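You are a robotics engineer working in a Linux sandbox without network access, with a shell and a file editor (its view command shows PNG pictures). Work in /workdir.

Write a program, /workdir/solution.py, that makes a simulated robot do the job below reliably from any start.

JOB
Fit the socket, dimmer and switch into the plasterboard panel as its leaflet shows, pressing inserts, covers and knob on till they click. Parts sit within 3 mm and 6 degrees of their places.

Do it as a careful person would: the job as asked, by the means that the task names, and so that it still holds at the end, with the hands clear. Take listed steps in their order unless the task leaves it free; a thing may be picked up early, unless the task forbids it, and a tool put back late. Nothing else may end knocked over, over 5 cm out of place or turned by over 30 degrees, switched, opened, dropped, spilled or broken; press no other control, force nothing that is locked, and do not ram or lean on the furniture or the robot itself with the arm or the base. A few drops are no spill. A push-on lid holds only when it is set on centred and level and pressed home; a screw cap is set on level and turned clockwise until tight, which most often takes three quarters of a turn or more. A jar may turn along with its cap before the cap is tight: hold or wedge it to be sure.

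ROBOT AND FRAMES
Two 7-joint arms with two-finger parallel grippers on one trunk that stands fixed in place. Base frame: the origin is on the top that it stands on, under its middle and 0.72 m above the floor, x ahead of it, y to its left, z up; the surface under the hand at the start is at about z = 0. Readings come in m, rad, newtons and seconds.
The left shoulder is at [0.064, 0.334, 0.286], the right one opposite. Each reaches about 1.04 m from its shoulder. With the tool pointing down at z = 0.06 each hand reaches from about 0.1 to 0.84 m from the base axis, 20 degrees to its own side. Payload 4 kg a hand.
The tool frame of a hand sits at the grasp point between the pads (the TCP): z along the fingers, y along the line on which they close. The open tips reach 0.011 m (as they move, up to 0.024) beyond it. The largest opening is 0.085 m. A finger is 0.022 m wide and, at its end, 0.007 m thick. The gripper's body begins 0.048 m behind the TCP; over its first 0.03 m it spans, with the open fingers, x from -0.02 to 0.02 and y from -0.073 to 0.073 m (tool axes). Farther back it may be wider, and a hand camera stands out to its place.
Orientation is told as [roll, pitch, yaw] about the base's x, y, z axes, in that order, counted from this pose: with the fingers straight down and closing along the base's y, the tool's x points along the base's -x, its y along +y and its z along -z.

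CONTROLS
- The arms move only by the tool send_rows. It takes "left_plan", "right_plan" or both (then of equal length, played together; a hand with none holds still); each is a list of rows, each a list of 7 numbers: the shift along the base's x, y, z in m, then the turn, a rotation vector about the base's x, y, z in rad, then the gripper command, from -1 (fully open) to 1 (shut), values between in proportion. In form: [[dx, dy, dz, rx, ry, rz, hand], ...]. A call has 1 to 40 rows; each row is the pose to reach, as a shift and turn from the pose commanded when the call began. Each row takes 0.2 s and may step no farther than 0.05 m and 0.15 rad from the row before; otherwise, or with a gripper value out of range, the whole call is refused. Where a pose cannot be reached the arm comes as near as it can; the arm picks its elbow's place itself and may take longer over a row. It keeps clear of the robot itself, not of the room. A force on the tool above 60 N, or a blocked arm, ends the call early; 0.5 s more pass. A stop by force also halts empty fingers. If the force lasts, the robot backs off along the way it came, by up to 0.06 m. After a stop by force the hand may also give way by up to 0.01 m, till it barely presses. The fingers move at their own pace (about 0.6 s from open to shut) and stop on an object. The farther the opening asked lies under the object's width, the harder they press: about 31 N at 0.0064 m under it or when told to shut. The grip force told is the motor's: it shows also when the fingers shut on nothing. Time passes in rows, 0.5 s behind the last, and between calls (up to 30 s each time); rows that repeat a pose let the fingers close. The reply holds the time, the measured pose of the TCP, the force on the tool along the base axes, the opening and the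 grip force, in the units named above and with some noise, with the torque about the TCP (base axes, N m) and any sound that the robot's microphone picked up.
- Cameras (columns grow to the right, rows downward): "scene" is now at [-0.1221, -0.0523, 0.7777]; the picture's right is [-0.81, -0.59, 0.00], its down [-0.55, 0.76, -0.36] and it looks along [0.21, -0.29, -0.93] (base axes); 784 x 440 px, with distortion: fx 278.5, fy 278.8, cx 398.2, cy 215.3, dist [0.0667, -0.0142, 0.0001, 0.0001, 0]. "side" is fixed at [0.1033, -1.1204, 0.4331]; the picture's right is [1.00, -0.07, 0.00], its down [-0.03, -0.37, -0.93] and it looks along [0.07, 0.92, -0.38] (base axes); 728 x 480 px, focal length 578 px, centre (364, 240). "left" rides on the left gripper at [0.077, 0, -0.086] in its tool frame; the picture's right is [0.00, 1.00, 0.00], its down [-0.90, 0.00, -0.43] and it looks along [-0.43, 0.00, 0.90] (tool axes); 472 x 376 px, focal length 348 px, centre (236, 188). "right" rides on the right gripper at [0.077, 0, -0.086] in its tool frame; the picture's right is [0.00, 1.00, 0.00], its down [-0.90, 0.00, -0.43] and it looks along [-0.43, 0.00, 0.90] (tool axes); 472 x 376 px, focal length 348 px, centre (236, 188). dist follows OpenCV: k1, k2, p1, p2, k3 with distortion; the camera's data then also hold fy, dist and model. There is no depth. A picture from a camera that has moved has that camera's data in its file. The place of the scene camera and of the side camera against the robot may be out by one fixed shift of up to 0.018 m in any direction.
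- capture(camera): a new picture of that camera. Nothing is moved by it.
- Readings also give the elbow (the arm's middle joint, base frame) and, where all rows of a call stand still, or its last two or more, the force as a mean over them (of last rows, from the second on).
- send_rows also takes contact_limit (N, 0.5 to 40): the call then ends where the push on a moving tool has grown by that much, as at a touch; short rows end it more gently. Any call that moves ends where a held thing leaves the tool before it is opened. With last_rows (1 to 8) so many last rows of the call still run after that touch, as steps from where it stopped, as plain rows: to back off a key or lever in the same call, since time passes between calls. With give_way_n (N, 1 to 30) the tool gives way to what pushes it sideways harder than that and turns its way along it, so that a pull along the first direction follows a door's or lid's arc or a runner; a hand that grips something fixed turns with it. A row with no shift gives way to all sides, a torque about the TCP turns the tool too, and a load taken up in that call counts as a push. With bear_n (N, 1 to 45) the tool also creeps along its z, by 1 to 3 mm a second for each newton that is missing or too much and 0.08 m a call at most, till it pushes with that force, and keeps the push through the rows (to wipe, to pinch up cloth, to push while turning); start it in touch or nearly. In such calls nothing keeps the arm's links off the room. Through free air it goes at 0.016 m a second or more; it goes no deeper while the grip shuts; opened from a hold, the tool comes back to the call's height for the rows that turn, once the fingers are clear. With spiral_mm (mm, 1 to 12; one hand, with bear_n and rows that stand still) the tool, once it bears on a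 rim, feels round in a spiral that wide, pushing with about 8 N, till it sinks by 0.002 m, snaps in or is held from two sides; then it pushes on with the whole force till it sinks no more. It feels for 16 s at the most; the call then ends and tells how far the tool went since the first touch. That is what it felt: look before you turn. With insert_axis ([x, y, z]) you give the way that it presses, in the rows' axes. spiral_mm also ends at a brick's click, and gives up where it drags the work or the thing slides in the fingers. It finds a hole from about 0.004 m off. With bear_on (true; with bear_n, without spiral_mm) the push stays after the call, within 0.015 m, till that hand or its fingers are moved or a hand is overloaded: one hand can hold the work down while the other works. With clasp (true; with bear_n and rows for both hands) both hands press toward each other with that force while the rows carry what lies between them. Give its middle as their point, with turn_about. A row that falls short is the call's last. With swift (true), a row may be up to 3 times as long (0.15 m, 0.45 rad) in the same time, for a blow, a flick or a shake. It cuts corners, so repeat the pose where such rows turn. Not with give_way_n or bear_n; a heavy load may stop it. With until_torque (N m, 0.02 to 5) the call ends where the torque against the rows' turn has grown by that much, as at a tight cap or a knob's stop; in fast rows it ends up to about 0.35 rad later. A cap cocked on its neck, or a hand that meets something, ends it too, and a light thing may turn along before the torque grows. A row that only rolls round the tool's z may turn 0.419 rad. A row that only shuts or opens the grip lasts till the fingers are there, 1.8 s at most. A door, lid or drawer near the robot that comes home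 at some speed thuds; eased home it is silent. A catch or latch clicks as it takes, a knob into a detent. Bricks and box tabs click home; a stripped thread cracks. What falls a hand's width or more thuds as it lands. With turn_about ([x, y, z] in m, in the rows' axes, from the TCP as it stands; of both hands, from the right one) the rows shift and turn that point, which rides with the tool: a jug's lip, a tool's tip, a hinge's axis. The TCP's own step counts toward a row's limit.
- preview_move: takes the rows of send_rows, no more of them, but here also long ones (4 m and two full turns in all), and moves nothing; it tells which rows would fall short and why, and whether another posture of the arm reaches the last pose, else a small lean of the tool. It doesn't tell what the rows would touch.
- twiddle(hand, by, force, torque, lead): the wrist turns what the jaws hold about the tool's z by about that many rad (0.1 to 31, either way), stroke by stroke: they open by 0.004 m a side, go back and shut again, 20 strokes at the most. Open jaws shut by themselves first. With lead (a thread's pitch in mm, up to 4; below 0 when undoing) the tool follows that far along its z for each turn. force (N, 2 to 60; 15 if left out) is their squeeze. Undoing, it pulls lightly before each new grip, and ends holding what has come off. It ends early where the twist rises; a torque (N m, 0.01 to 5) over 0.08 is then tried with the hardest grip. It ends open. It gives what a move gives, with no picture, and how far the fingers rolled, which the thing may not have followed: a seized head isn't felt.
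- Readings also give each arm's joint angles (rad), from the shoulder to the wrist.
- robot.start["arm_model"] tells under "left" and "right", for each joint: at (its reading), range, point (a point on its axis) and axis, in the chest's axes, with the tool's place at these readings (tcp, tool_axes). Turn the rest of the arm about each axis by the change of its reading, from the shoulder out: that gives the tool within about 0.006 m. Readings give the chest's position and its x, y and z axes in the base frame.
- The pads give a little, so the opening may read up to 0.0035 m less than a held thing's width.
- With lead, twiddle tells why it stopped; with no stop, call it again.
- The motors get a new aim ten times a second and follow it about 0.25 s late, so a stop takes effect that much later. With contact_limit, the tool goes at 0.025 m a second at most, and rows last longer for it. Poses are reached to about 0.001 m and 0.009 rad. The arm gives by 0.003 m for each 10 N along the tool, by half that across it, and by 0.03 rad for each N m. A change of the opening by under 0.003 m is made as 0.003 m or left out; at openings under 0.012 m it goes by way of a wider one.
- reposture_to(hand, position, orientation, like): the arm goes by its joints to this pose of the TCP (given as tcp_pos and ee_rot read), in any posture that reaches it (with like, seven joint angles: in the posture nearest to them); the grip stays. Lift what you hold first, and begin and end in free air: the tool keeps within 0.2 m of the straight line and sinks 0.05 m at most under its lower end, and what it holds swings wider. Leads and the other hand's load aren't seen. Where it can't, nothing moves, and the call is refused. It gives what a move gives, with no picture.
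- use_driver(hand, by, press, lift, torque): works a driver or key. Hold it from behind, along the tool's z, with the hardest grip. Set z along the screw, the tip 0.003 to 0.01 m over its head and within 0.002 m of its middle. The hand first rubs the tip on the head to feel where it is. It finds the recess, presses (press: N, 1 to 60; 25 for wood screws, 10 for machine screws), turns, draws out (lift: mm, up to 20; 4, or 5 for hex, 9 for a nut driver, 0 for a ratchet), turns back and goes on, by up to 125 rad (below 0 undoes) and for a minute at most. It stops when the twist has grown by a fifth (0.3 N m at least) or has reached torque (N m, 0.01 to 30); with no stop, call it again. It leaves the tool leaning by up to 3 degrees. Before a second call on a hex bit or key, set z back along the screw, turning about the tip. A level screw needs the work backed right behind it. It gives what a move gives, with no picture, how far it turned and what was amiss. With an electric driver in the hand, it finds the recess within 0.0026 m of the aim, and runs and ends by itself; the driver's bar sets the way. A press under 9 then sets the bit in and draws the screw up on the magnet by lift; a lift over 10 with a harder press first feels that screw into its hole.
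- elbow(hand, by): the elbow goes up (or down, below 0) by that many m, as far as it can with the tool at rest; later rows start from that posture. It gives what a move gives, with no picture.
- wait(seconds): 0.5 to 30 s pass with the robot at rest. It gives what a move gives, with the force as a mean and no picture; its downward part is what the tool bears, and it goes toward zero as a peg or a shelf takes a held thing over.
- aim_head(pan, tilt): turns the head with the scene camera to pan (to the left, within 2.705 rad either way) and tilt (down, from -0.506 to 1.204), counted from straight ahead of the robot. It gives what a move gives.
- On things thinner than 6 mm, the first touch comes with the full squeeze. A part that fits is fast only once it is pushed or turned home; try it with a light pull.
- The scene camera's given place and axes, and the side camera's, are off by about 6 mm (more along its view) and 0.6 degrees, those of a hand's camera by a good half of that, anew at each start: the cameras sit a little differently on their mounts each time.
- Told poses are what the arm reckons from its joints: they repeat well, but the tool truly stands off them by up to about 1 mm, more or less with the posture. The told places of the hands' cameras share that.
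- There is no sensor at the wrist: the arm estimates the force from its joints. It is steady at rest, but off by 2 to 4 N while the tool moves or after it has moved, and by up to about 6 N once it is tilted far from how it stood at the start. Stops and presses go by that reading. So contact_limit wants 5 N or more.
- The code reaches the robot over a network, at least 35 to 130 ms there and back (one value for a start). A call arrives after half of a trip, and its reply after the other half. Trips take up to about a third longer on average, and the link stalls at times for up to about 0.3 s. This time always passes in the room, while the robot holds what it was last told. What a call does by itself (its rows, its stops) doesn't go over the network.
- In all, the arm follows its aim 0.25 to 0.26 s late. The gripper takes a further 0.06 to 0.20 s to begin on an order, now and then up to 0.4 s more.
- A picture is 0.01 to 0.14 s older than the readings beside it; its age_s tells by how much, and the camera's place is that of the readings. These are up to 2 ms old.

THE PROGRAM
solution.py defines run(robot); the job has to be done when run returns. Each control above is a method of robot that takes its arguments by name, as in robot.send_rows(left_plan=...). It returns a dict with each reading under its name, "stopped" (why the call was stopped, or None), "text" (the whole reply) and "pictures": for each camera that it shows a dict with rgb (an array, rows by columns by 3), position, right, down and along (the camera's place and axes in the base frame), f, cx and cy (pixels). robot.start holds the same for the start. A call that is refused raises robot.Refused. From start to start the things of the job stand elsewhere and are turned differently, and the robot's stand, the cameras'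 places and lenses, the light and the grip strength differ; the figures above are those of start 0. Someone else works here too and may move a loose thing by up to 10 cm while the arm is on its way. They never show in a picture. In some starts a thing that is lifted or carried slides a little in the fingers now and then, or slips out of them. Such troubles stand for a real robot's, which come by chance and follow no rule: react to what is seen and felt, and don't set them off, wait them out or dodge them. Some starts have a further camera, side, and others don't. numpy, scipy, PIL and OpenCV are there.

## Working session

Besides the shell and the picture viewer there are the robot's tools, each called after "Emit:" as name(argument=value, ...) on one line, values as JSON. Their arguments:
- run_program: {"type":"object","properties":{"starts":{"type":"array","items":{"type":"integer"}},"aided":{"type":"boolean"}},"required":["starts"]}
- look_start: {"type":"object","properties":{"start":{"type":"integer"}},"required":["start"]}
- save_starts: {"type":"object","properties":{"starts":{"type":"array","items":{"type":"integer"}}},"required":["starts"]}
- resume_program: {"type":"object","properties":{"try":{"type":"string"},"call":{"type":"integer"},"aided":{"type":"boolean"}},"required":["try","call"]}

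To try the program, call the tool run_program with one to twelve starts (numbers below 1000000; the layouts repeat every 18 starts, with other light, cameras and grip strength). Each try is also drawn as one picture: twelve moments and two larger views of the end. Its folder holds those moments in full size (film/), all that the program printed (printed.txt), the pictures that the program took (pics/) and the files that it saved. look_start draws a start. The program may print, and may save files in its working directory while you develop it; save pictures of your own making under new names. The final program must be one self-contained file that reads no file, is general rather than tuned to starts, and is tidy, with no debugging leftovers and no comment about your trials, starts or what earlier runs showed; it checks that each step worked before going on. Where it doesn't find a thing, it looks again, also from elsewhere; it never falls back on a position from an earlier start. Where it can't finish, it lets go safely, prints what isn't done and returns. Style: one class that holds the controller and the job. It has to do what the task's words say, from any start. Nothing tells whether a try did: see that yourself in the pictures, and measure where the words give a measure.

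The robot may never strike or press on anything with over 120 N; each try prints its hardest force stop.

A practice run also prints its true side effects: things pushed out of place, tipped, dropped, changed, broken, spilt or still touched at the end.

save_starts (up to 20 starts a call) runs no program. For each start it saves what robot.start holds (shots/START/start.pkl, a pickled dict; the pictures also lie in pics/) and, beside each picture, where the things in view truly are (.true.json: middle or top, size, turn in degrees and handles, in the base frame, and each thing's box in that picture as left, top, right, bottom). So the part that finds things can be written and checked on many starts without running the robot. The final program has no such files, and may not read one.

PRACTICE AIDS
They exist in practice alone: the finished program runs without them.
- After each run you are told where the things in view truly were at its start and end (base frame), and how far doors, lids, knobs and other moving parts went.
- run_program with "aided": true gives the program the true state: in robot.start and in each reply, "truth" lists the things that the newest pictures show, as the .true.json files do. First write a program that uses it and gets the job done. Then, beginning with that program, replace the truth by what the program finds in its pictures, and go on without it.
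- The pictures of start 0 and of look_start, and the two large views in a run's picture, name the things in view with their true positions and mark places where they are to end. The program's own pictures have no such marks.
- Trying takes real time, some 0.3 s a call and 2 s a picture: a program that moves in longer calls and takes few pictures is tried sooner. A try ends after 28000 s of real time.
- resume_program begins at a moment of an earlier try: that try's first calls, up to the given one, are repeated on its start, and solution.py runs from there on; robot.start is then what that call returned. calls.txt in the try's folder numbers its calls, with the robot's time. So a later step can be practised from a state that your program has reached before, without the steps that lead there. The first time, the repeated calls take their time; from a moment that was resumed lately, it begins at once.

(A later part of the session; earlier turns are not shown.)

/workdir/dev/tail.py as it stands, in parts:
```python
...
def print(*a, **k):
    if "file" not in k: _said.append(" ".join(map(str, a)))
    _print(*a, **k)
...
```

Emit:
run_program(starts=[300,301,302,303,304,305,306,307,308,309,310,311])

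```text
start 300: the program ran to its end; ended at 644 s after 415 calls; force stops 0; side effects: none; picture: runs/076_start300/film.png
truly, at the start (base frame, m): wall box middle [0.143, -0.103, 0.024], turned -122.0 degrees; wall box middle [0.308, -0.041, 0.024], turned -112.0 degrees; wall box middle [0.431, -0.083, 0.024], turned -92.0 degrees; triple frame middle [0.406, -0.264, 0.006], turned -82.0 degrees; socket insert middle [0.43, -0.489, 0.02], turned -112.0 degrees; dimmer insert middle [0.143, -0.494, 0.028], turned -87.0 degrees; switch insert middle [0.301, -0.52, 0.02], turned -99.0 degrees; socket cover middle [0.144, 0.073, 0.007], turned -118.0 degrees; dimmer cover middle [0.134, -0.617, 0.007], turned -97.0 degrees; switch rocker middle [0.413, 0.039, 0.007], turned -83.0 degrees; dimmer knob middle [0.312, -0.652, 0.008], turned -84.0 degrees; panel leaflet middle [0.613, -0.261, 0.133], turned -95.0 degrees; worn stator middle [0.34, 0.155, 0.05], turned -90.0 degrees; wing nut middle [0.43, 0.17, 0.012], turned -120.0 degrees; new stator middle [0.24, 0.16, 0.05], turned -90.0 degrees
truly, at the end (base frame, m): wall box middle [0.26, -0.351, 0.034], turned -88.0 degrees; wall box middle [0.26, -0.28, 0.034], turned -94.0 degrees; wall box middle [0.26, -0.208, 0.034], turned -90.0 degrees; triple frame middle [0.26, -0.28, 0.062], turned -90.0 degrees; socket insert middle [0.26, -0.209, 0.05], turned -90.0 degrees; dimmer insert middle [0.26, -0.28, 0.057], turned -90.0 degrees; switch insert middle [0.26, -0.351, 0.05], turned -90.0 degrees; socket cover middle [0.26, -0.209, 0.066], turned -90.0 degrees; dimmer cover middle [0.26, -0.28, 0.066], turned -90.0 degrees; switch rocker middle [0.26, -0.351, 0.066], turned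 -90.0 degrees; dimmer knob middle [0.26, -0.28, 0.082], turned -83.0 degrees; scrap tray middle [0.275, 0.545, 0.018], turned -90.0 degrees; outlet flange middle [0.405, 0.375, 0.027], turned -87.0 degrees; pump leaflet middle [0.649, 0.335, 0.133], turned -90.0 degrees; wing nut middle [0.43, 0.245, 0.012], turned -70.0 degrees; panel leaflet middle [0.613, -0.261, 0.133], turned -95.0 degrees

start 301: the program ran to its end; ended at 635 s after 423 calls; force stops 0; side effects: none; picture: runs/076_start301/film.png
truly, at the start (base frame, m): wall box middle [0.174, -0.035, 0.024], turned -103.0 degrees; wall box middle [0.329, -0.036, 0.024], turned -92.0 degrees; wall box middle [0.452, -0.008, 0.024], turned -72.0 degrees; triple frame middle [0.375, -0.276, 0.006], turned -89.0 degrees; socket insert middle [0.407, -0.552, 0.02], turned -96.0 degrees; switch insert middle [0.258, -0.514, 0.02], turned -102.0 degrees; socket cover middle [0.189, 0.074, 0.007], turned -80.0 degrees; dimmer cover middle [0.143, -0.633, 0.007], turned -65.0 degrees; switch rocker middle [0.356, 0.069, 0.007], turned -61.0 degrees; dimmer knob middle [0.342, -0.63, 0.008], turned -82.0 degrees; panel leaflet middle [0.6, -0.317, 0.133], turned -95.0 degrees; wing nut middle [0.43, 0.17, 0.012], turned -120.0 degrees; worn stator middle [0.34, 0.155, 0.05], turned -90.0 degrees; wing nut middle [0.43, 0.245, 0.012], turned -70.0 degrees; pump leaflet middle [0.649, 0.335, 0.133], turned -90.0 degrees; new stator middle [0.24, 0.16, 0.05], turned -90.0 degrees
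truly, at the end (base frame, m): wall box middle [0.259, -0.28, 0.034], turned -92.0 degrees; wall box middle [0.26, -0.208, 0.034], turned -89.0 degrees; wall box middle [0.26, -0.351, 0.034], turned -92.0 degrees; triple frame middle [0.26, -0.28, 0.062], turned -90.0 degrees; socket insert middle [0.26, -0.209, 0.05], turned -89.0 degrees; switch insert middle [0.26, -0.351, 0.05], turned -90.0 degrees; socket cover middle [0.26, -0.209, 0.066], turned -90.0 degrees; dimmer cover middle [0.26, -0.28, 0.066], turned -90.0 degrees; switch rocker middle [0.26, -0.351, 0.066], turned -90.0 degrees; dimmer knob middle [0.26, -0.28, 0.082], turned -150.0 degrees; scrap tray middle [0.275, 0.545, 0.018], turned -90.0 degrees; outlet flange middle [0.405, 0.375, 0.027], turned -87.0 degrees; panel leaflet middle [0.6, -0.317, 0.133], turned -95.0 degrees; pump leaflet middle [0.649, 0.335, 0.133], turned -90.0 degrees; wing nut middle [0.43, 0.245, 0.012], turned -70.0 degrees

start 302: the program ran to its end; ended at 694 s after 431 calls; force stops 0; side effects: none; picture: runs/076_start302/film.png
truly, at the start (base frame, m): wall box middle [0.122, -0.167, 0.024], turned -54.0 degrees; wall box middle [0.239, -0.073, 0.024], turned -101.0 degrees; wall box middle [0.407, -0.035, 0.024], turned -76.0 degrees; triple frame middle [0.383, -0.213, 0.006], turned -96.0 degrees; socket insert middle [0.484, -0.533, 0.02], turned -83.0 degrees; dimmer insert middle [0.123, -0.485, 0.028], turned -85.0 degrees; switch insert middle [0.325, -0.481, 0.02], turned -98.0 degrees; socket cover middle [0.1, -0.026, 0.007], turned -73.0 degrees; dimmer cover middle [0.182, -0.575, 0.007], turned -92.0 degrees; switch rocker middle [0.388, 0.067, 0.007], turned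 -118.0 degrees; dimmer knob middle [0.31, -0.605, 0.008], turned -115.0 degrees; panel leaflet middle [0.595, -0.217, 0.133], turned -94.0 degrees; wing nut middle [0.43, 0.17, 0.012], turned -120.0 degrees; worn stator middle [0.34, 0.155, 0.05], turned -90.0 degrees; wing nut middle [0.43, 0.245, 0.012], turned -70.0 degrees; new stator middle [0.24, 0.16, 0.05], turned -90.0 degrees
truly, at the end (base frame, m): wall box middle [0.26, -0.351, 0.034], turned -90.0 degrees; wall box middle [0.26, -0.28, 0.034], turned -91.0 degrees; wall box middle [0.26, -0.209, 0.034], turned -91.0 degrees; triple frame middle [0.26, -0.28, 0.062], turned -90.0 degrees; socket insert middle [0.26, -0.209, 0.05], turned -90.0 degrees; dimmer insert middle [0.26, -0.28, 0.057], turned -90.0 degrees; switch insert middle [0.26, -0.351, 0.05], turned -90.0 degrees; socket cover middle [0.26, -0.209, 0.066], turned -89.0 degrees; dimmer cover middle [0.26, -0.28, 0.066], turned -90.0 degrees; switch rocker middle [0.26, -0.351, 0.066], turned -90.0 degrees; dimmer knob middle [0.26, -0.28, 0.082], turned -70.0 degrees; scrap tray middle [0.275, 0.545, 0.018], turned -90.0 degrees; outlet flange middle [0.405, 0.375, 0.027], turned -87.0 degrees; pump leaflet middle [0.649, 0.335, 0.133], turned -90.0 degrees; wing nut middle [0.43, 0.245, 0.012], turned -70.0 degrees
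wall box: it was not between the fingers

start 303: the program ran to its end; ended at 571 s after 378 calls; force stops 0; side effects: none; picture: runs/076_start303/film.png
truly, at the start (base frame, m): wall box middle [0.109, -0.064, 0.024], turned -97.0 degrees; wall box middle [0.287, -0.068, 0.024], turned -100.0 degrees; wall box middle [0.416, -0.037, 0.024], turned -84.0 degrees; triple frame middle [0.409, -0.351, 0.006], turned -89.0 degrees; socket insert middle [0.395, -0.585, 0.02], turned -85.0 degrees; dimmer insert middle [0.169, -0.504, 0.028], turned -83.0 degrees; switch insert middle [0.294, -0.497, 0.02], turned -107.0 degrees; socket cover middle [0.247, 0.026, 0.007], turned -54.0 degrees; dimmer cover middle [0.221, -0.596, 0.007], turned -88.0 degrees; switch rocker middle [0.393, 0.051, 0.007], turned -74.0 degrees; dimmer knob middle [0.315, -0.632, 0.008], turned -95.0 degrees; panel leaflet middle [0.656, -0.266, 0.133], turned -93.0 degrees; wing nut middle [0.43, 0.17, 0.012], turned -120.0 degrees; worn stator middle [0.34, 0.155, 0.05], turned -90.0 degrees; wing nut middle [0.43, 0.245, 0.012], turned -70.0 degrees; pump leaflet middle [0.649, 0.335, 0.133], turned -90.0 degrees
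truly, at the end (base frame, m): wall box middle [0.26, -0.351, 0.034], turned -88.0 degrees; wall box middle [0.26, -0.208, 0.034], turned -89.0 degrees; wall box middle [0.26, -0.279, 0.034], turned -93.0 degrees; triple frame middle [0.26, -0.28, 0.062], turned -90.0 degrees; socket insert middle [0.26, -0.209, 0.05], turned -90.0 degrees; dimmer insert middle [0.26, -0.28, 0.057], turned -90.0 degrees; switch insert middle [0.26, -0.351, 0.05], turned -90.0 degrees; socket cover middle [0.26, -0.209, 0.066], turned -90.0 degrees; dimmer cover middle [0.26, -0.28, 0.066], turned -90.0 degrees; switch rocker middle [0.26, -0.351, 0.066], turned -90.0 degrees; dimmer knob middle [0.26, -0.28, 0.082], turned -73.0 degrees; scrap tray middle [0.275, 0.545, 0.018], turned -90.0 degrees; outlet flange middle [0.405, 0.375, 0.027], turned -87.0 degrees; pump leaflet middle [0.649, 0.335, 0.133], turned -90.0 degrees; wing nut middle [0.43, 0.245, 0.012], turned -70.0 degrees

start 304: the program ran to its end; ended at 624 s after 403 calls; force stops 0; side effects: none; picture: runs/076_start304/film.png
truly, at the start (base frame, m): wall box middle [0.108, -0.063, 0.024], turned -84.0 degrees; wall box middle [0.274, -0.042, 0.024], turned -107.0 degrees; wall box middle [0.408, -0.056, 0.024], turned -81.0 degrees; triple frame middle [0.402, -0.233, 0.006], turned -82.0 degrees; socket insert middle [0.434, -0.559, 0.02], turned -73.0 degrees; dimmer insert middle [0.181, -0.495, 0.028], turned -118.0 degrees; switch insert middle [0.329, -0.502, 0.02], turned -104.0 degrees; socket cover middle [0.175, 0.038, 0.007], turned -101.0 degrees; dimmer cover middle [0.196, -0.601, 0.007], turned -99.0 degrees; switch rocker middle [0.31, 0.063, 0.007], turned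 -78.0 degrees; dimmer knob middle [0.352, -0.596, 0.008], turned -116.0 degrees; panel leaflet middle [0.628, -0.233, 0.133], turned -100.0 degrees; worn stator middle [0.34, 0.155, 0.05], turned -90.0 degrees; wing nut middle [0.43, 0.17, 0.012], turned -120.0 degrees; new stator middle [0.24, 0.16, 0.05], turned -90.0 degrees
truly, at the end (base frame, m): wall box middle [0.26, -0.351, 0.034], turned -89.0 degrees; wall box middle [0.26, -0.281, 0.034], turned -91.0 degrees; wall box middle [0.26, -0.209, 0.034], turned -92.0 degrees; triple frame middle [0.26, -0.28, 0.062], turned -90.0 degrees; socket insert middle [0.26, -0.209, 0.05], turned -90.0 degrees; dimmer insert middle [0.26, -0.28, 0.057], turned -90.0 degrees; switch insert middle [0.26, -0.351, 0.05], turned -90.0 degrees; socket cover middle [0.26, -0.209, 0.066], turned -90.0 degrees; dimmer cover middle [0.26, -0.28, 0.066], turned -90.0 degrees; switch rocker middle [0.26, -0.351, 0.066], turned -90.0 degrees; dimmer knob middle [0.26, -0.28, 0.082], turned -116.0 degrees; scrap tray middle [0.275, 0.545, 0.018], turned -90.0 degrees; outlet flange middle [0.405, 0.375, 0.027], turned -87.0 degrees; pump leaflet middle [0.649, 0.335, 0.133], turned -90.0 degrees; wing nut middle [0.43, 0.245, 0.012], turned -70.0 degrees

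start 305: the program ran to its end; ended at 633 s after 402 calls; force stops 0; side effects: none; picture: runs/076_start305/film.png
truly, at the start (base frame, m): wall box middle [0.504, 0.241, 0.024], turned -166.0 degrees; wall box middle [0.605, 0.053, 0.024], turned -169.0 degrees; wall box middle [0.603, -0.13, 0.024], turned 152.0 degrees; triple frame middle [0.428, -0.035, 0.006], turned -173.0 degrees; socket insert middle [0.102, -0.089, 0.02], turned -179.0 degrees; dimmer insert middle [0.251, 0.238, 0.028], turned -177.0 degrees; switch insert middle [0.177, 0.027, 0.02], turned -175.0 degrees; socket cover middle [0.615, 0.148, 0.007], turned 175.0 degrees; dimmer cover middle [0.119, 0.2, 0.007], turned -169.0 degrees; switch rocker middle [0.719, -0.04, 0.007], turned 164.0 degrees; dimmer knob middle [0.1, 0.095, 0.008], turned 176.0 degrees
truly, at the end (base frame, m): wall box middle [0.441, 0.09, 0.034], turned -179.0 degrees; wall box middle [0.37, 0.09, 0.034], turned -179.0 degrees; wall box middle [0.299, 0.09, 0.034], turned 180.0 degrees; triple frame middle [0.37, 0.09, 0.062], turned -180.0 degrees; socket insert middle [0.441, 0.09, 0.05], turned 180.0 degrees; dimmer insert middle [0.37, 0.09, 0.057], turned 180.0 degrees; socket cover middle [0.441, 0.09, 0.066], turned -180.0 degrees; dimmer cover middle [0.37, 0.09, 0.066], turned 180.0 degrees; switch rocker middle [0.299, 0.09, 0.066], turned 180.0 degrees; dimmer knob middle [0.37, 0.09, 0.082], turned -161.0 degrees

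start 306: the program ran to its end; ended at 612 s after 394 calls; force stops 0; side effects: none; picture: runs/076_start306/film.png
truly, at the start (base frame, m): wall box middle [0.18, -0.077, 0.024], turned -109.0 degrees; wall box middle [0.313, -0.076, 0.024], turned -74.0 degrees; wall box middle [0.496, -0.101, 0.024], turned -74.0 degrees; triple frame middle [0.42, -0.278, 0.006], turned -90.0 degrees; socket insert middle [0.442, -0.521, 0.02], turned -82.0 degrees; dimmer insert middle [0.194, -0.488, 0.028], turned -86.0 degrees; switch insert middle [0.336, -0.509, 0.02], turned -104.0 degrees; socket cover middle [0.272, 0.079, 0.007], turned -79.0 degrees; dimmer cover middle [0.109, -0.565, 0.007], turned -94.0 degrees; switch rocker middle [0.382, 0.022, 0.007], turned -106.0 degrees; dimmer knob middle [0.321, -0.637, 0.008], turned -76.0 degrees; worn stator middle [0.34, 0.155, 0.05], turned -90.0 degrees; new stator middle [0.24, 0.16, 0.05], turned -90.0 degrees; panel leaflet middle [0.662, -0.22, 0.133], turned -91.0 degrees; wing nut middle [0.43, 0.17, 0.012], turned -120.0 degrees
truly, at the end (base frame, m): wall box middle [0.26, -0.279, 0.034], turned -91.0 degrees; wall box middle [0.26, -0.209, 0.034], turned -91.0 degrees; wall box middle [0.26, -0.351, 0.034], turned -90.0 degrees; triple frame middle [0.26, -0.28, 0.062], turned -90.0 degrees; socket insert middle [0.26, -0.209, 0.05], turned -91.0 degrees; dimmer insert middle [0.26, -0.28, 0.057], turned -90.0 degrees; switch insert middle [0.26, -0.351, 0.05], turned -90.0 degrees; socket cover middle [0.26, -0.209, 0.066], turned -90.0 degrees; dimmer cover middle [0.26, -0.28, 0.066], turned -90.0 degrees; switch rocker middle [0.26, -0.351, 0.066], turned -90.0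 degrees; dimmer knob middle [0.26, -0.28, 0.082], turned -53.0 degrees; scrap tray middle [0.275, 0.545, 0.018], turned -90.0 degrees; outlet flange middle [0.405, 0.375, 0.027], turned -87.0 degrees; pump leaflet middle [0.649, 0.335, 0.133], turned -90.0 degrees; wing nut middle [0.43, 0.245, 0.012], turned -70.0 degrees

start 307: the program ran to its end; ended at 606 s after 403 calls; force stops 0; side effects: none; picture: runs/076_start307/film.png
truly, at the start (base frame, m): wall box middle [0.11, -0.136, 0.024], turned -94.0 degrees; wall box middle [0.249, -0.076, 0.024], turned -69.0 degrees; wall box middle [0.478, -0.046, 0.024], turned -104.0 degrees; triple frame middle [0.43, -0.257, 0.006], turned -82.0 degrees; socket insert middle [0.408, -0.469, 0.02], turned -107.0 degrees; dimmer insert middle [0.144, -0.521, 0.028], turned -103.0 degrees; switch insert middle [0.256, -0.498, 0.02], turned -99.0 degrees; socket cover middle [0.138, 0.001, 0.007], turned -122.0 degrees; dimmer cover middle [0.265, -0.608, 0.007], turned -81.0 degrees; switch rocker middle [0.33, 0.043, 0.007], turned -54.0 degrees; dimmer knob middle [0.366, -0.575, 0.008], turned -107.0 degrees; worn stator middle [0.34, 0.155, 0.05], turned -90.0 degrees; wing nut middle [0.43, 0.17, 0.012], turned -120.0 degrees; panel leaflet middle [0.641, -0.251, 0.133], turned -89.0 degrees; new stator middle [0.24, 0.16, 0.05], turned -90.0 degrees; wing nut middle [0.43, 0.245, 0.012], turned -70.0 degrees
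truly, at the end (base frame, m): wall box middle [0.26, -0.279, 0.034], turned -87.0 degrees; wall box middle [0.26, -0.208, 0.034], turned -91.0 degrees; wall box middle [0.26, -0.351, 0.034], turned -90.0 degrees; triple frame middle [0.26, -0.28, 0.062], turned -90.0 degrees; socket insert middle [0.26, -0.209, 0.05], turned -90.0 degrees; dimmer insert middle [0.26, -0.28, 0.057], turned -90.0 degrees; switch insert middle [0.26, -0.351, 0.05], turned -90.0 degrees; socket cover middle [0.26, -0.209, 0.066], turned -90.0 degrees; dimmer cover middle [0.26, -0.28, 0.066], turned -90.0 degrees; switch rocker middle [0.26, -0.351, 0.066], turned -90.0 degrees; dimmer knob middle [0.26, -0.28, 0.082], turned -61.0 degrees; scrap tray middle [0.275, 0.545, 0.018], turned -90.0 degrees; outlet flange middle [0.405, 0.375, 0.027], turned -87.0 degrees; pump leaflet middle [0.649, 0.335, 0.133], turned -90.0 degrees; wing nut middle [0.43, 0.245, 0.012], turned -70.0 degrees

start 308: the program ran to its end; ended at 592 s after 379 calls; force stops 0; side effects: none; picture: runs/076_start308/film.png
truly, at the start (base frame, m): wall box middle [0.148, -0.066, 0.024], turned -122.0 degrees; wall box middle [0.318, -0.076, 0.024], turned -90.0 degrees; wall box middle [0.458, -0.045, 0.024], turned -82.0 degrees; triple frame middle [0.424, -0.291, 0.006], turned -94.0 degrees; socket insert middle [0.378, -0.472, 0.02], turned -118.0 degrees; dimmer insert middle [0.181, -0.51, 0.028], turned -94.0 degrees; switch insert middle [0.276, -0.482, 0.02], turned -94.0 degrees; socket cover middle [0.153, 0.079, 0.007], turned -100.0 degrees; dimmer cover middle [0.149, -0.601, 0.007], turned -91.0 degrees; switch rocker middle [0.348, 0.022, 0.007], turned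 -99.0 degrees; dimmer knob middle [0.34, -0.607, 0.008], turned -58.0 degrees; worn stator middle [0.34, 0.155, 0.05], turned -90.0 degrees; panel leaflet middle [0.606, -0.352, 0.133], turned -93.0 degrees; wing nut middle [0.43, 0.17, 0.012], turned -120.0 degrees; new stator middle [0.24, 0.16, 0.05], turned -90.0 degrees; wing nut middle [0.43, 0.245, 0.012], turned -70.0 degrees
truly, at the end (base frame, m): wall box middle [0.26, -0.28, 0.034], turned -90.0 degrees; wall box middle [0.26, -0.351, 0.034], turned -88.0 degrees; wall box middle [0.26, -0.209, 0.034], turned -91.0 degrees; triple frame middle [0.26, -0.28, 0.062], turned -90.0 degrees; socket insert middle [0.26, -0.209, 0.05], turned -91.0 degrees; dimmer insert middle [0.26, -0.28, 0.057], turned -90.0 degrees; switch insert middle [0.26, -0.351, 0.05], turned -90.0 degrees; socket cover middle [0.26, -0.209, 0.066], turned -90.0 degrees; dimmer cover middle [0.26, -0.28, 0.066], turned -90.0 degrees; switch rocker middle [0.26, -0.351, 0.066], turned -90.0 degrees; dimmer knob middle [0.26, -0.28, 0.082], turned -125.0 degrees; scrap tray middle [0.275, 0.545, 0.018], turned -90.0 degrees; outlet flange middle [0.405, 0.375, 0.027], turned -87.0 degrees; panel leaflet middle [0.606, -0.352, 0.133], turned -93.0 degrees; pump leaflet middle [0.649, 0.335, 0.133], turned -90.0 degrees; wing nut middle [0.43, 0.245, 0.012], turned -70.0 degrees
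switch rocker: it was not between the fingers

start 309: the program ran to its end; ended at 578 s after 380 calls; force stops 0; side effects: none; picture: runs/076_start309/film.png
truly, at the start (base frame, m): wall box middle [0.142, -0.03, 0.024], turned -87.0 degrees; wall box middle [0.25, -0.056, 0.024], turned -80.0 degrees; wall box middle [0.429, -0.077, 0.024], turned -74.0 degrees; triple frame middle [0.416, -0.281, 0.006], turned -96.0 degrees; socket insert middle [0.433, -0.464, 0.02], turned -91.0 degrees; dimmer insert middle [0.217, -0.481, 0.028], turned -65.0 degrees; switch insert middle [0.331, -0.526, 0.02], turned -79.0 degrees; socket cover middle [0.197, 0.076, 0.007], turned -96.0 degrees; dimmer cover middle [0.138, -0.598, 0.007], turned -91.0 degrees; switch rocker middle [0.314, 0.064, 0.007], turned -118.0 degrees; dimmer knob middle [0.416, -0.568, 0.008], turned -115.0 degrees; panel leaflet middle [0.624, -0.385, 0.133], turned -93.0 degrees; worn stator middle [0.34, 0.155, 0.05], turned -90.0 degrees; new stator middle [0.24, 0.16, 0.05], turned -90.0 degrees; wing nut middle [0.43, 0.17, 0.012], turned -120.0 degrees
truly, at the end (base frame, m): wall box middle [0.26, -0.351, 0.034], turned -90.0 degrees; wall box middle [0.26, -0.279, 0.034], turned -88.0 degrees; wall box middle [0.26, -0.209, 0.034], turned -94.0 degrees; triple frame middle [0.26, -0.28, 0.062], turned -90.0 degrees; socket insert middle [0.26, -0.209, 0.05], turned -90.0 degrees; dimmer insert middle [0.26, -0.28, 0.057], turned -90.0 degrees; switch insert middle [0.26, -0.351, 0.05], turned -90.0 degrees; socket cover middle [0.26, -0.209, 0.066], turned -90.0 degrees; dimmer cover middle [0.26, -0.28, 0.066], turned -90.0 degrees; switch rocker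 middle [0.26, -0.351, 0.066], turned -90.0 degrees; dimmer knob middle [0.26, -0.28, 0.082], turned -48.0 degrees; scrap tray middle [0.275, 0.545, 0.018], turned -90.0 degrees; outlet flange middle [0.405, 0.375, 0.027], turned -87.0 degrees; panel leaflet middle [0.624, -0.385, 0.133], turned -93.0 degrees; pump leaflet middle [0.649, 0.335, 0.133], turned -90.0 degrees; wing nut middle [0.43, 0.245, 0.012], turned -70.0 degrees

start 310: the program ran to its end; ended at 587 s after 384 calls; force stops 0; side effects: none; picture: runs/076_start310/film.png
truly, at the start (base frame, m): wall box middle [0.224, -0.07, 0.024], turned -82.0 degrees; wall box middle [0.316, -0.04, 0.024], turned -94.0 degrees; wall box middle [0.422, 0.001, 0.024], turned -118.0 degrees; triple frame middle [0.398, -0.27, 0.006], turned -77.0 degrees; socket insert middle [0.41, -0.572, 0.02], turned -93.0 degrees; dimmer insert middle [0.205, -0.502, 0.028], turned -72.0 degrees; switch insert middle [0.314, -0.523, 0.02], turned -72.0 degrees; socket cover middle [0.228, 0.039, 0.007], turned -116.0 degrees; dimmer cover middle [0.151, -0.632, 0.007], turned -63.0 degrees; switch rocker middle [0.329, 0.063, 0.007], turned -83.0 degrees; dimmer knob middle [0.359, -0.651, 0.008], turned -68.0 degrees; worn stator middle [0.34, 0.155, 0.05], turned -90.0 degrees; new stator middle [0.24, 0.16, 0.05], turned -90.0 degrees; panel leaflet middle [0.609, -0.284, 0.133], turned -90.0 degrees; wing nut middle [0.43, 0.17, 0.012], turned -120.0 degrees
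truly, at the end (base frame, m): wall box middle [0.259, -0.209, 0.034], turned -90.0 degrees; wall box middle [0.26, -0.28, 0.034], turned -92.0 degrees; wall box middle [0.26, -0.351, 0.034], turned -90.0 degrees; triple frame middle [0.26, -0.28, 0.062], turned -90.0 degrees; socket insert middle [0.26, -0.209, 0.05], turned -90.0 degrees; dimmer insert middle [0.26, -0.28, 0.057], turned -90.0 degrees; switch insert middle [0.26, -0.351, 0.05], turned -90.0 degrees; socket cover middle [0.26, -0.209, 0.066], turned -90.0 degrees; dimmer cover middle [0.26, -0.28, 0.066], turned -90.0 degrees; switch rocker middle [0.26, -0.351, 0.066], turned -90.0 degrees; dimmer knob middle [0.26, -0.28, 0.082], turned -46.0 degrees; scrap tray middle [0.275, 0.545, 0.018], turned -90.0 degrees; outlet flange middle [0.405, 0.375, 0.027], turned -87.0 degrees; pump leaflet middle [0.649, 0.335, 0.133], turned -90.0 degrees; panel leaflet middle [0.609, -0.284, 0.133], turned -90.0 degrees; wing nut middle [0.43, 0.245, 0.012], turned -70.0 degrees

start 311: the program ran to its end; ended at 623 s after 422 calls; force stops 0; side effects: none; picture: runs/076_start311/film.png
truly, at the start (base frame, m): wall box middle [0.137, -0.076, 0.024], turned -67.0 degrees; wall box middle [0.286, -0.037, 0.024], turned -103.0 degrees; wall box middle [0.475, -0.162, 0.024], turned -83.0 degrees; triple frame middle [0.372, -0.255, 0.006], turned -91.0 degrees; socket insert middle [0.443, -0.448, 0.02], turned -94.0 degrees; dimmer insert middle [0.2, -0.519, 0.028], turned -102.0 degrees; switch insert middle [0.316, -0.475, 0.02], turned -75.0 degrees; socket cover middle [0.156, 0.09, 0.007], turned -56.0 degrees; dimmer cover middle [0.245, -0.615, 0.007], turned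 -56.0 degrees; switch rocker middle [0.383, 0.005, 0.007], turned -95.0 degrees; dimmer knob middle [0.385, -0.595, 0.008], turned -96.0 degrees; worn stator middle [0.34, 0.155, 0.05], turned -90.0 degrees; panel leaflet middle [0.654, -0.256, 0.133], turned -87.0 degrees; wing nut middle [0.43, 0.17, 0.012], turned -120.0 degrees; new stator middle [0.24, 0.16, 0.05], turned -90.0 degrees
truly, at the end (base frame, m): wall box middle [0.26, -0.209, 0.034], turned -90.0 degrees; wall box middle [0.26, -0.28, 0.034], turned -92.0 degrees; wall box middle [0.261, -0.351, 0.034], turned -89.0 degrees; triple frame middle [0.26, -0.28, 0.062], turned -90.0 degrees; socket insert middle [0.26, -0.209, 0.05], turned -90.0 degrees; dimmer insert middle [0.26, -0.28, 0.057], turned -89.0 degrees; switch insert middle [0.26, -0.351, 0.05], turned -90.0 degrees; socket cover middle [0.26, -0.209, 0.066], turned -90.0 degrees; dimmer cover middle [0.26, -0.28, 0.066], turned -90.0 degrees; switch rocker middle [0.26, -0.351, 0.066], turned -90.0 degrees; dimmer knob middle [0.26, -0.28, 0.082], turned -96.0 degrees; scrap tray middle [0.275, 0.545, 0.018], turned -90.0 degrees; outlet flange middle [0.405, 0.375, 0.027], turned -87.0 degrees; pump leaflet middle [0.649, 0.335, 0.133], turned -90.0 degrees; wing nut middle [0.43, 0.245, 0.012], turned -70.0 degrees
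```

```bash
cd /workdir && wc -l solution.py && python -c "import ast,sys; t=ast.parse(open('solution.py').read()); print([ (type(n).__name__, getattr(n,'name','')) for n in t.body if isinstance(n,(ast.ClassDef,ast.FunctionDef))])" && grep -nE "open\(|truth|pickle|imwrite|\.save\(|start [0-9]|trial|debug" solution.py; ls runs | tail -14; ls runs/076_start301; for s in 300 301 302 303 304 305 306 307 308 309 310 311; do echo "== $s"; tail -n 3 runs/076_start$s/printed.txt; done
```

```text
1802 solution.py
[('FunctionDef', 'wrap'), ('FunctionDef', 'shifted'), ('FunctionDef', 'nudge'), ('FunctionDef', 'offset'), ('FunctionDef', 'moved'), ('FunctionDef', 'within'), ('FunctionDef', 'apart'), ('FunctionDef', 'raised'), ('FunctionDef', 'tool_pose'), ('FunctionDef', 'backed'), ('FunctionDef', 'carried'), ('FunctionDef', 'heading'), ('FunctionDef', 'circle'), ('FunctionDef', 'rectangle'), ('FunctionDef', 'rim'), ('FunctionDef', 'strokes'), ('FunctionDef', 'dots'), ('FunctionDef', 'ring'), ('FunctionDef', 'skin'), ('FunctionDef', 'lattice'), ('FunctionDef', 'corners'), ('FunctionDef', 'hidden'), ('FunctionDef', 'fingertip'), ('FunctionDef', 'finger_solids'), ('FunctionDef', 'hand_points'), ('FunctionDef', 'wrist_radii'), ('FunctionDef', 'holds'), ('FunctionDef', 'resting'), ('FunctionDef', 'standing'), ('FunctionDef', 'middle_of'), ('FunctionDef', 'cells'), ('FunctionDef', 'height_at'), ('FunctionDef', 'disc'), ('FunctionDef', 'relief'), ('FunctionDef', 'clearance'), ('FunctionDef', 'shape'), ('FunctionDef', 'grips'), ('FunctionDef', 'tilters'), ('FunctionDef', 'thing'), ('FunctionDef', 'insert'), ('FunctionDef', 'cover'), ('FunctionDef', 'project'), ('FunctionDef', 'colours_at'), ('FunctionDef', 'in_sight'), ('FunctionDef', 'chroma'), ('FunctionDef', 'bench_tint'), ('FunctionDef',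 'classify'), ('FunctionDef', 'view_of'), ('FunctionDef', 'carve'), ('FunctionDef', 'spot_shares'), ('FunctionDef', 'sightings'), ('FunctionDef', 'edge_profiles'), ('FunctionDef', 'fit_edges'), ('FunctionDef', 'turned_by_marks'), ('FunctionDef', 'detections'), ('FunctionDef', 'painted'), ('FunctionDef', 'behind'), ('FunctionDef', 'most_novel'), ('FunctionDef', 'silhouettes'), ('FunctionDef', 'novel_edges'), ('FunctionDef', 'tracings'), ('FunctionDef', 'lookalikes'), ('FunctionDef', 'misfit'), ('FunctionDef', 'fit_views'), ('ClassDef', 'Fitter'), ('FunctionDef', 'run')]
075_start231
075_start232
076_start300
076_start301
076_start302
076_start303
076_start304
076_start305
076_start306
076_start307
076_start308
076_start309
076_start310
076_start311
calls.txt
film
film.png
pics
printed.txt
solution.py
== 300
== 301
== 302
wall box: it was not between the fingers
== 303
== 304
== 305
== 306
== 307
== 308
switch rocker: it was not between the fingers
== 309
== 310
== 311
```

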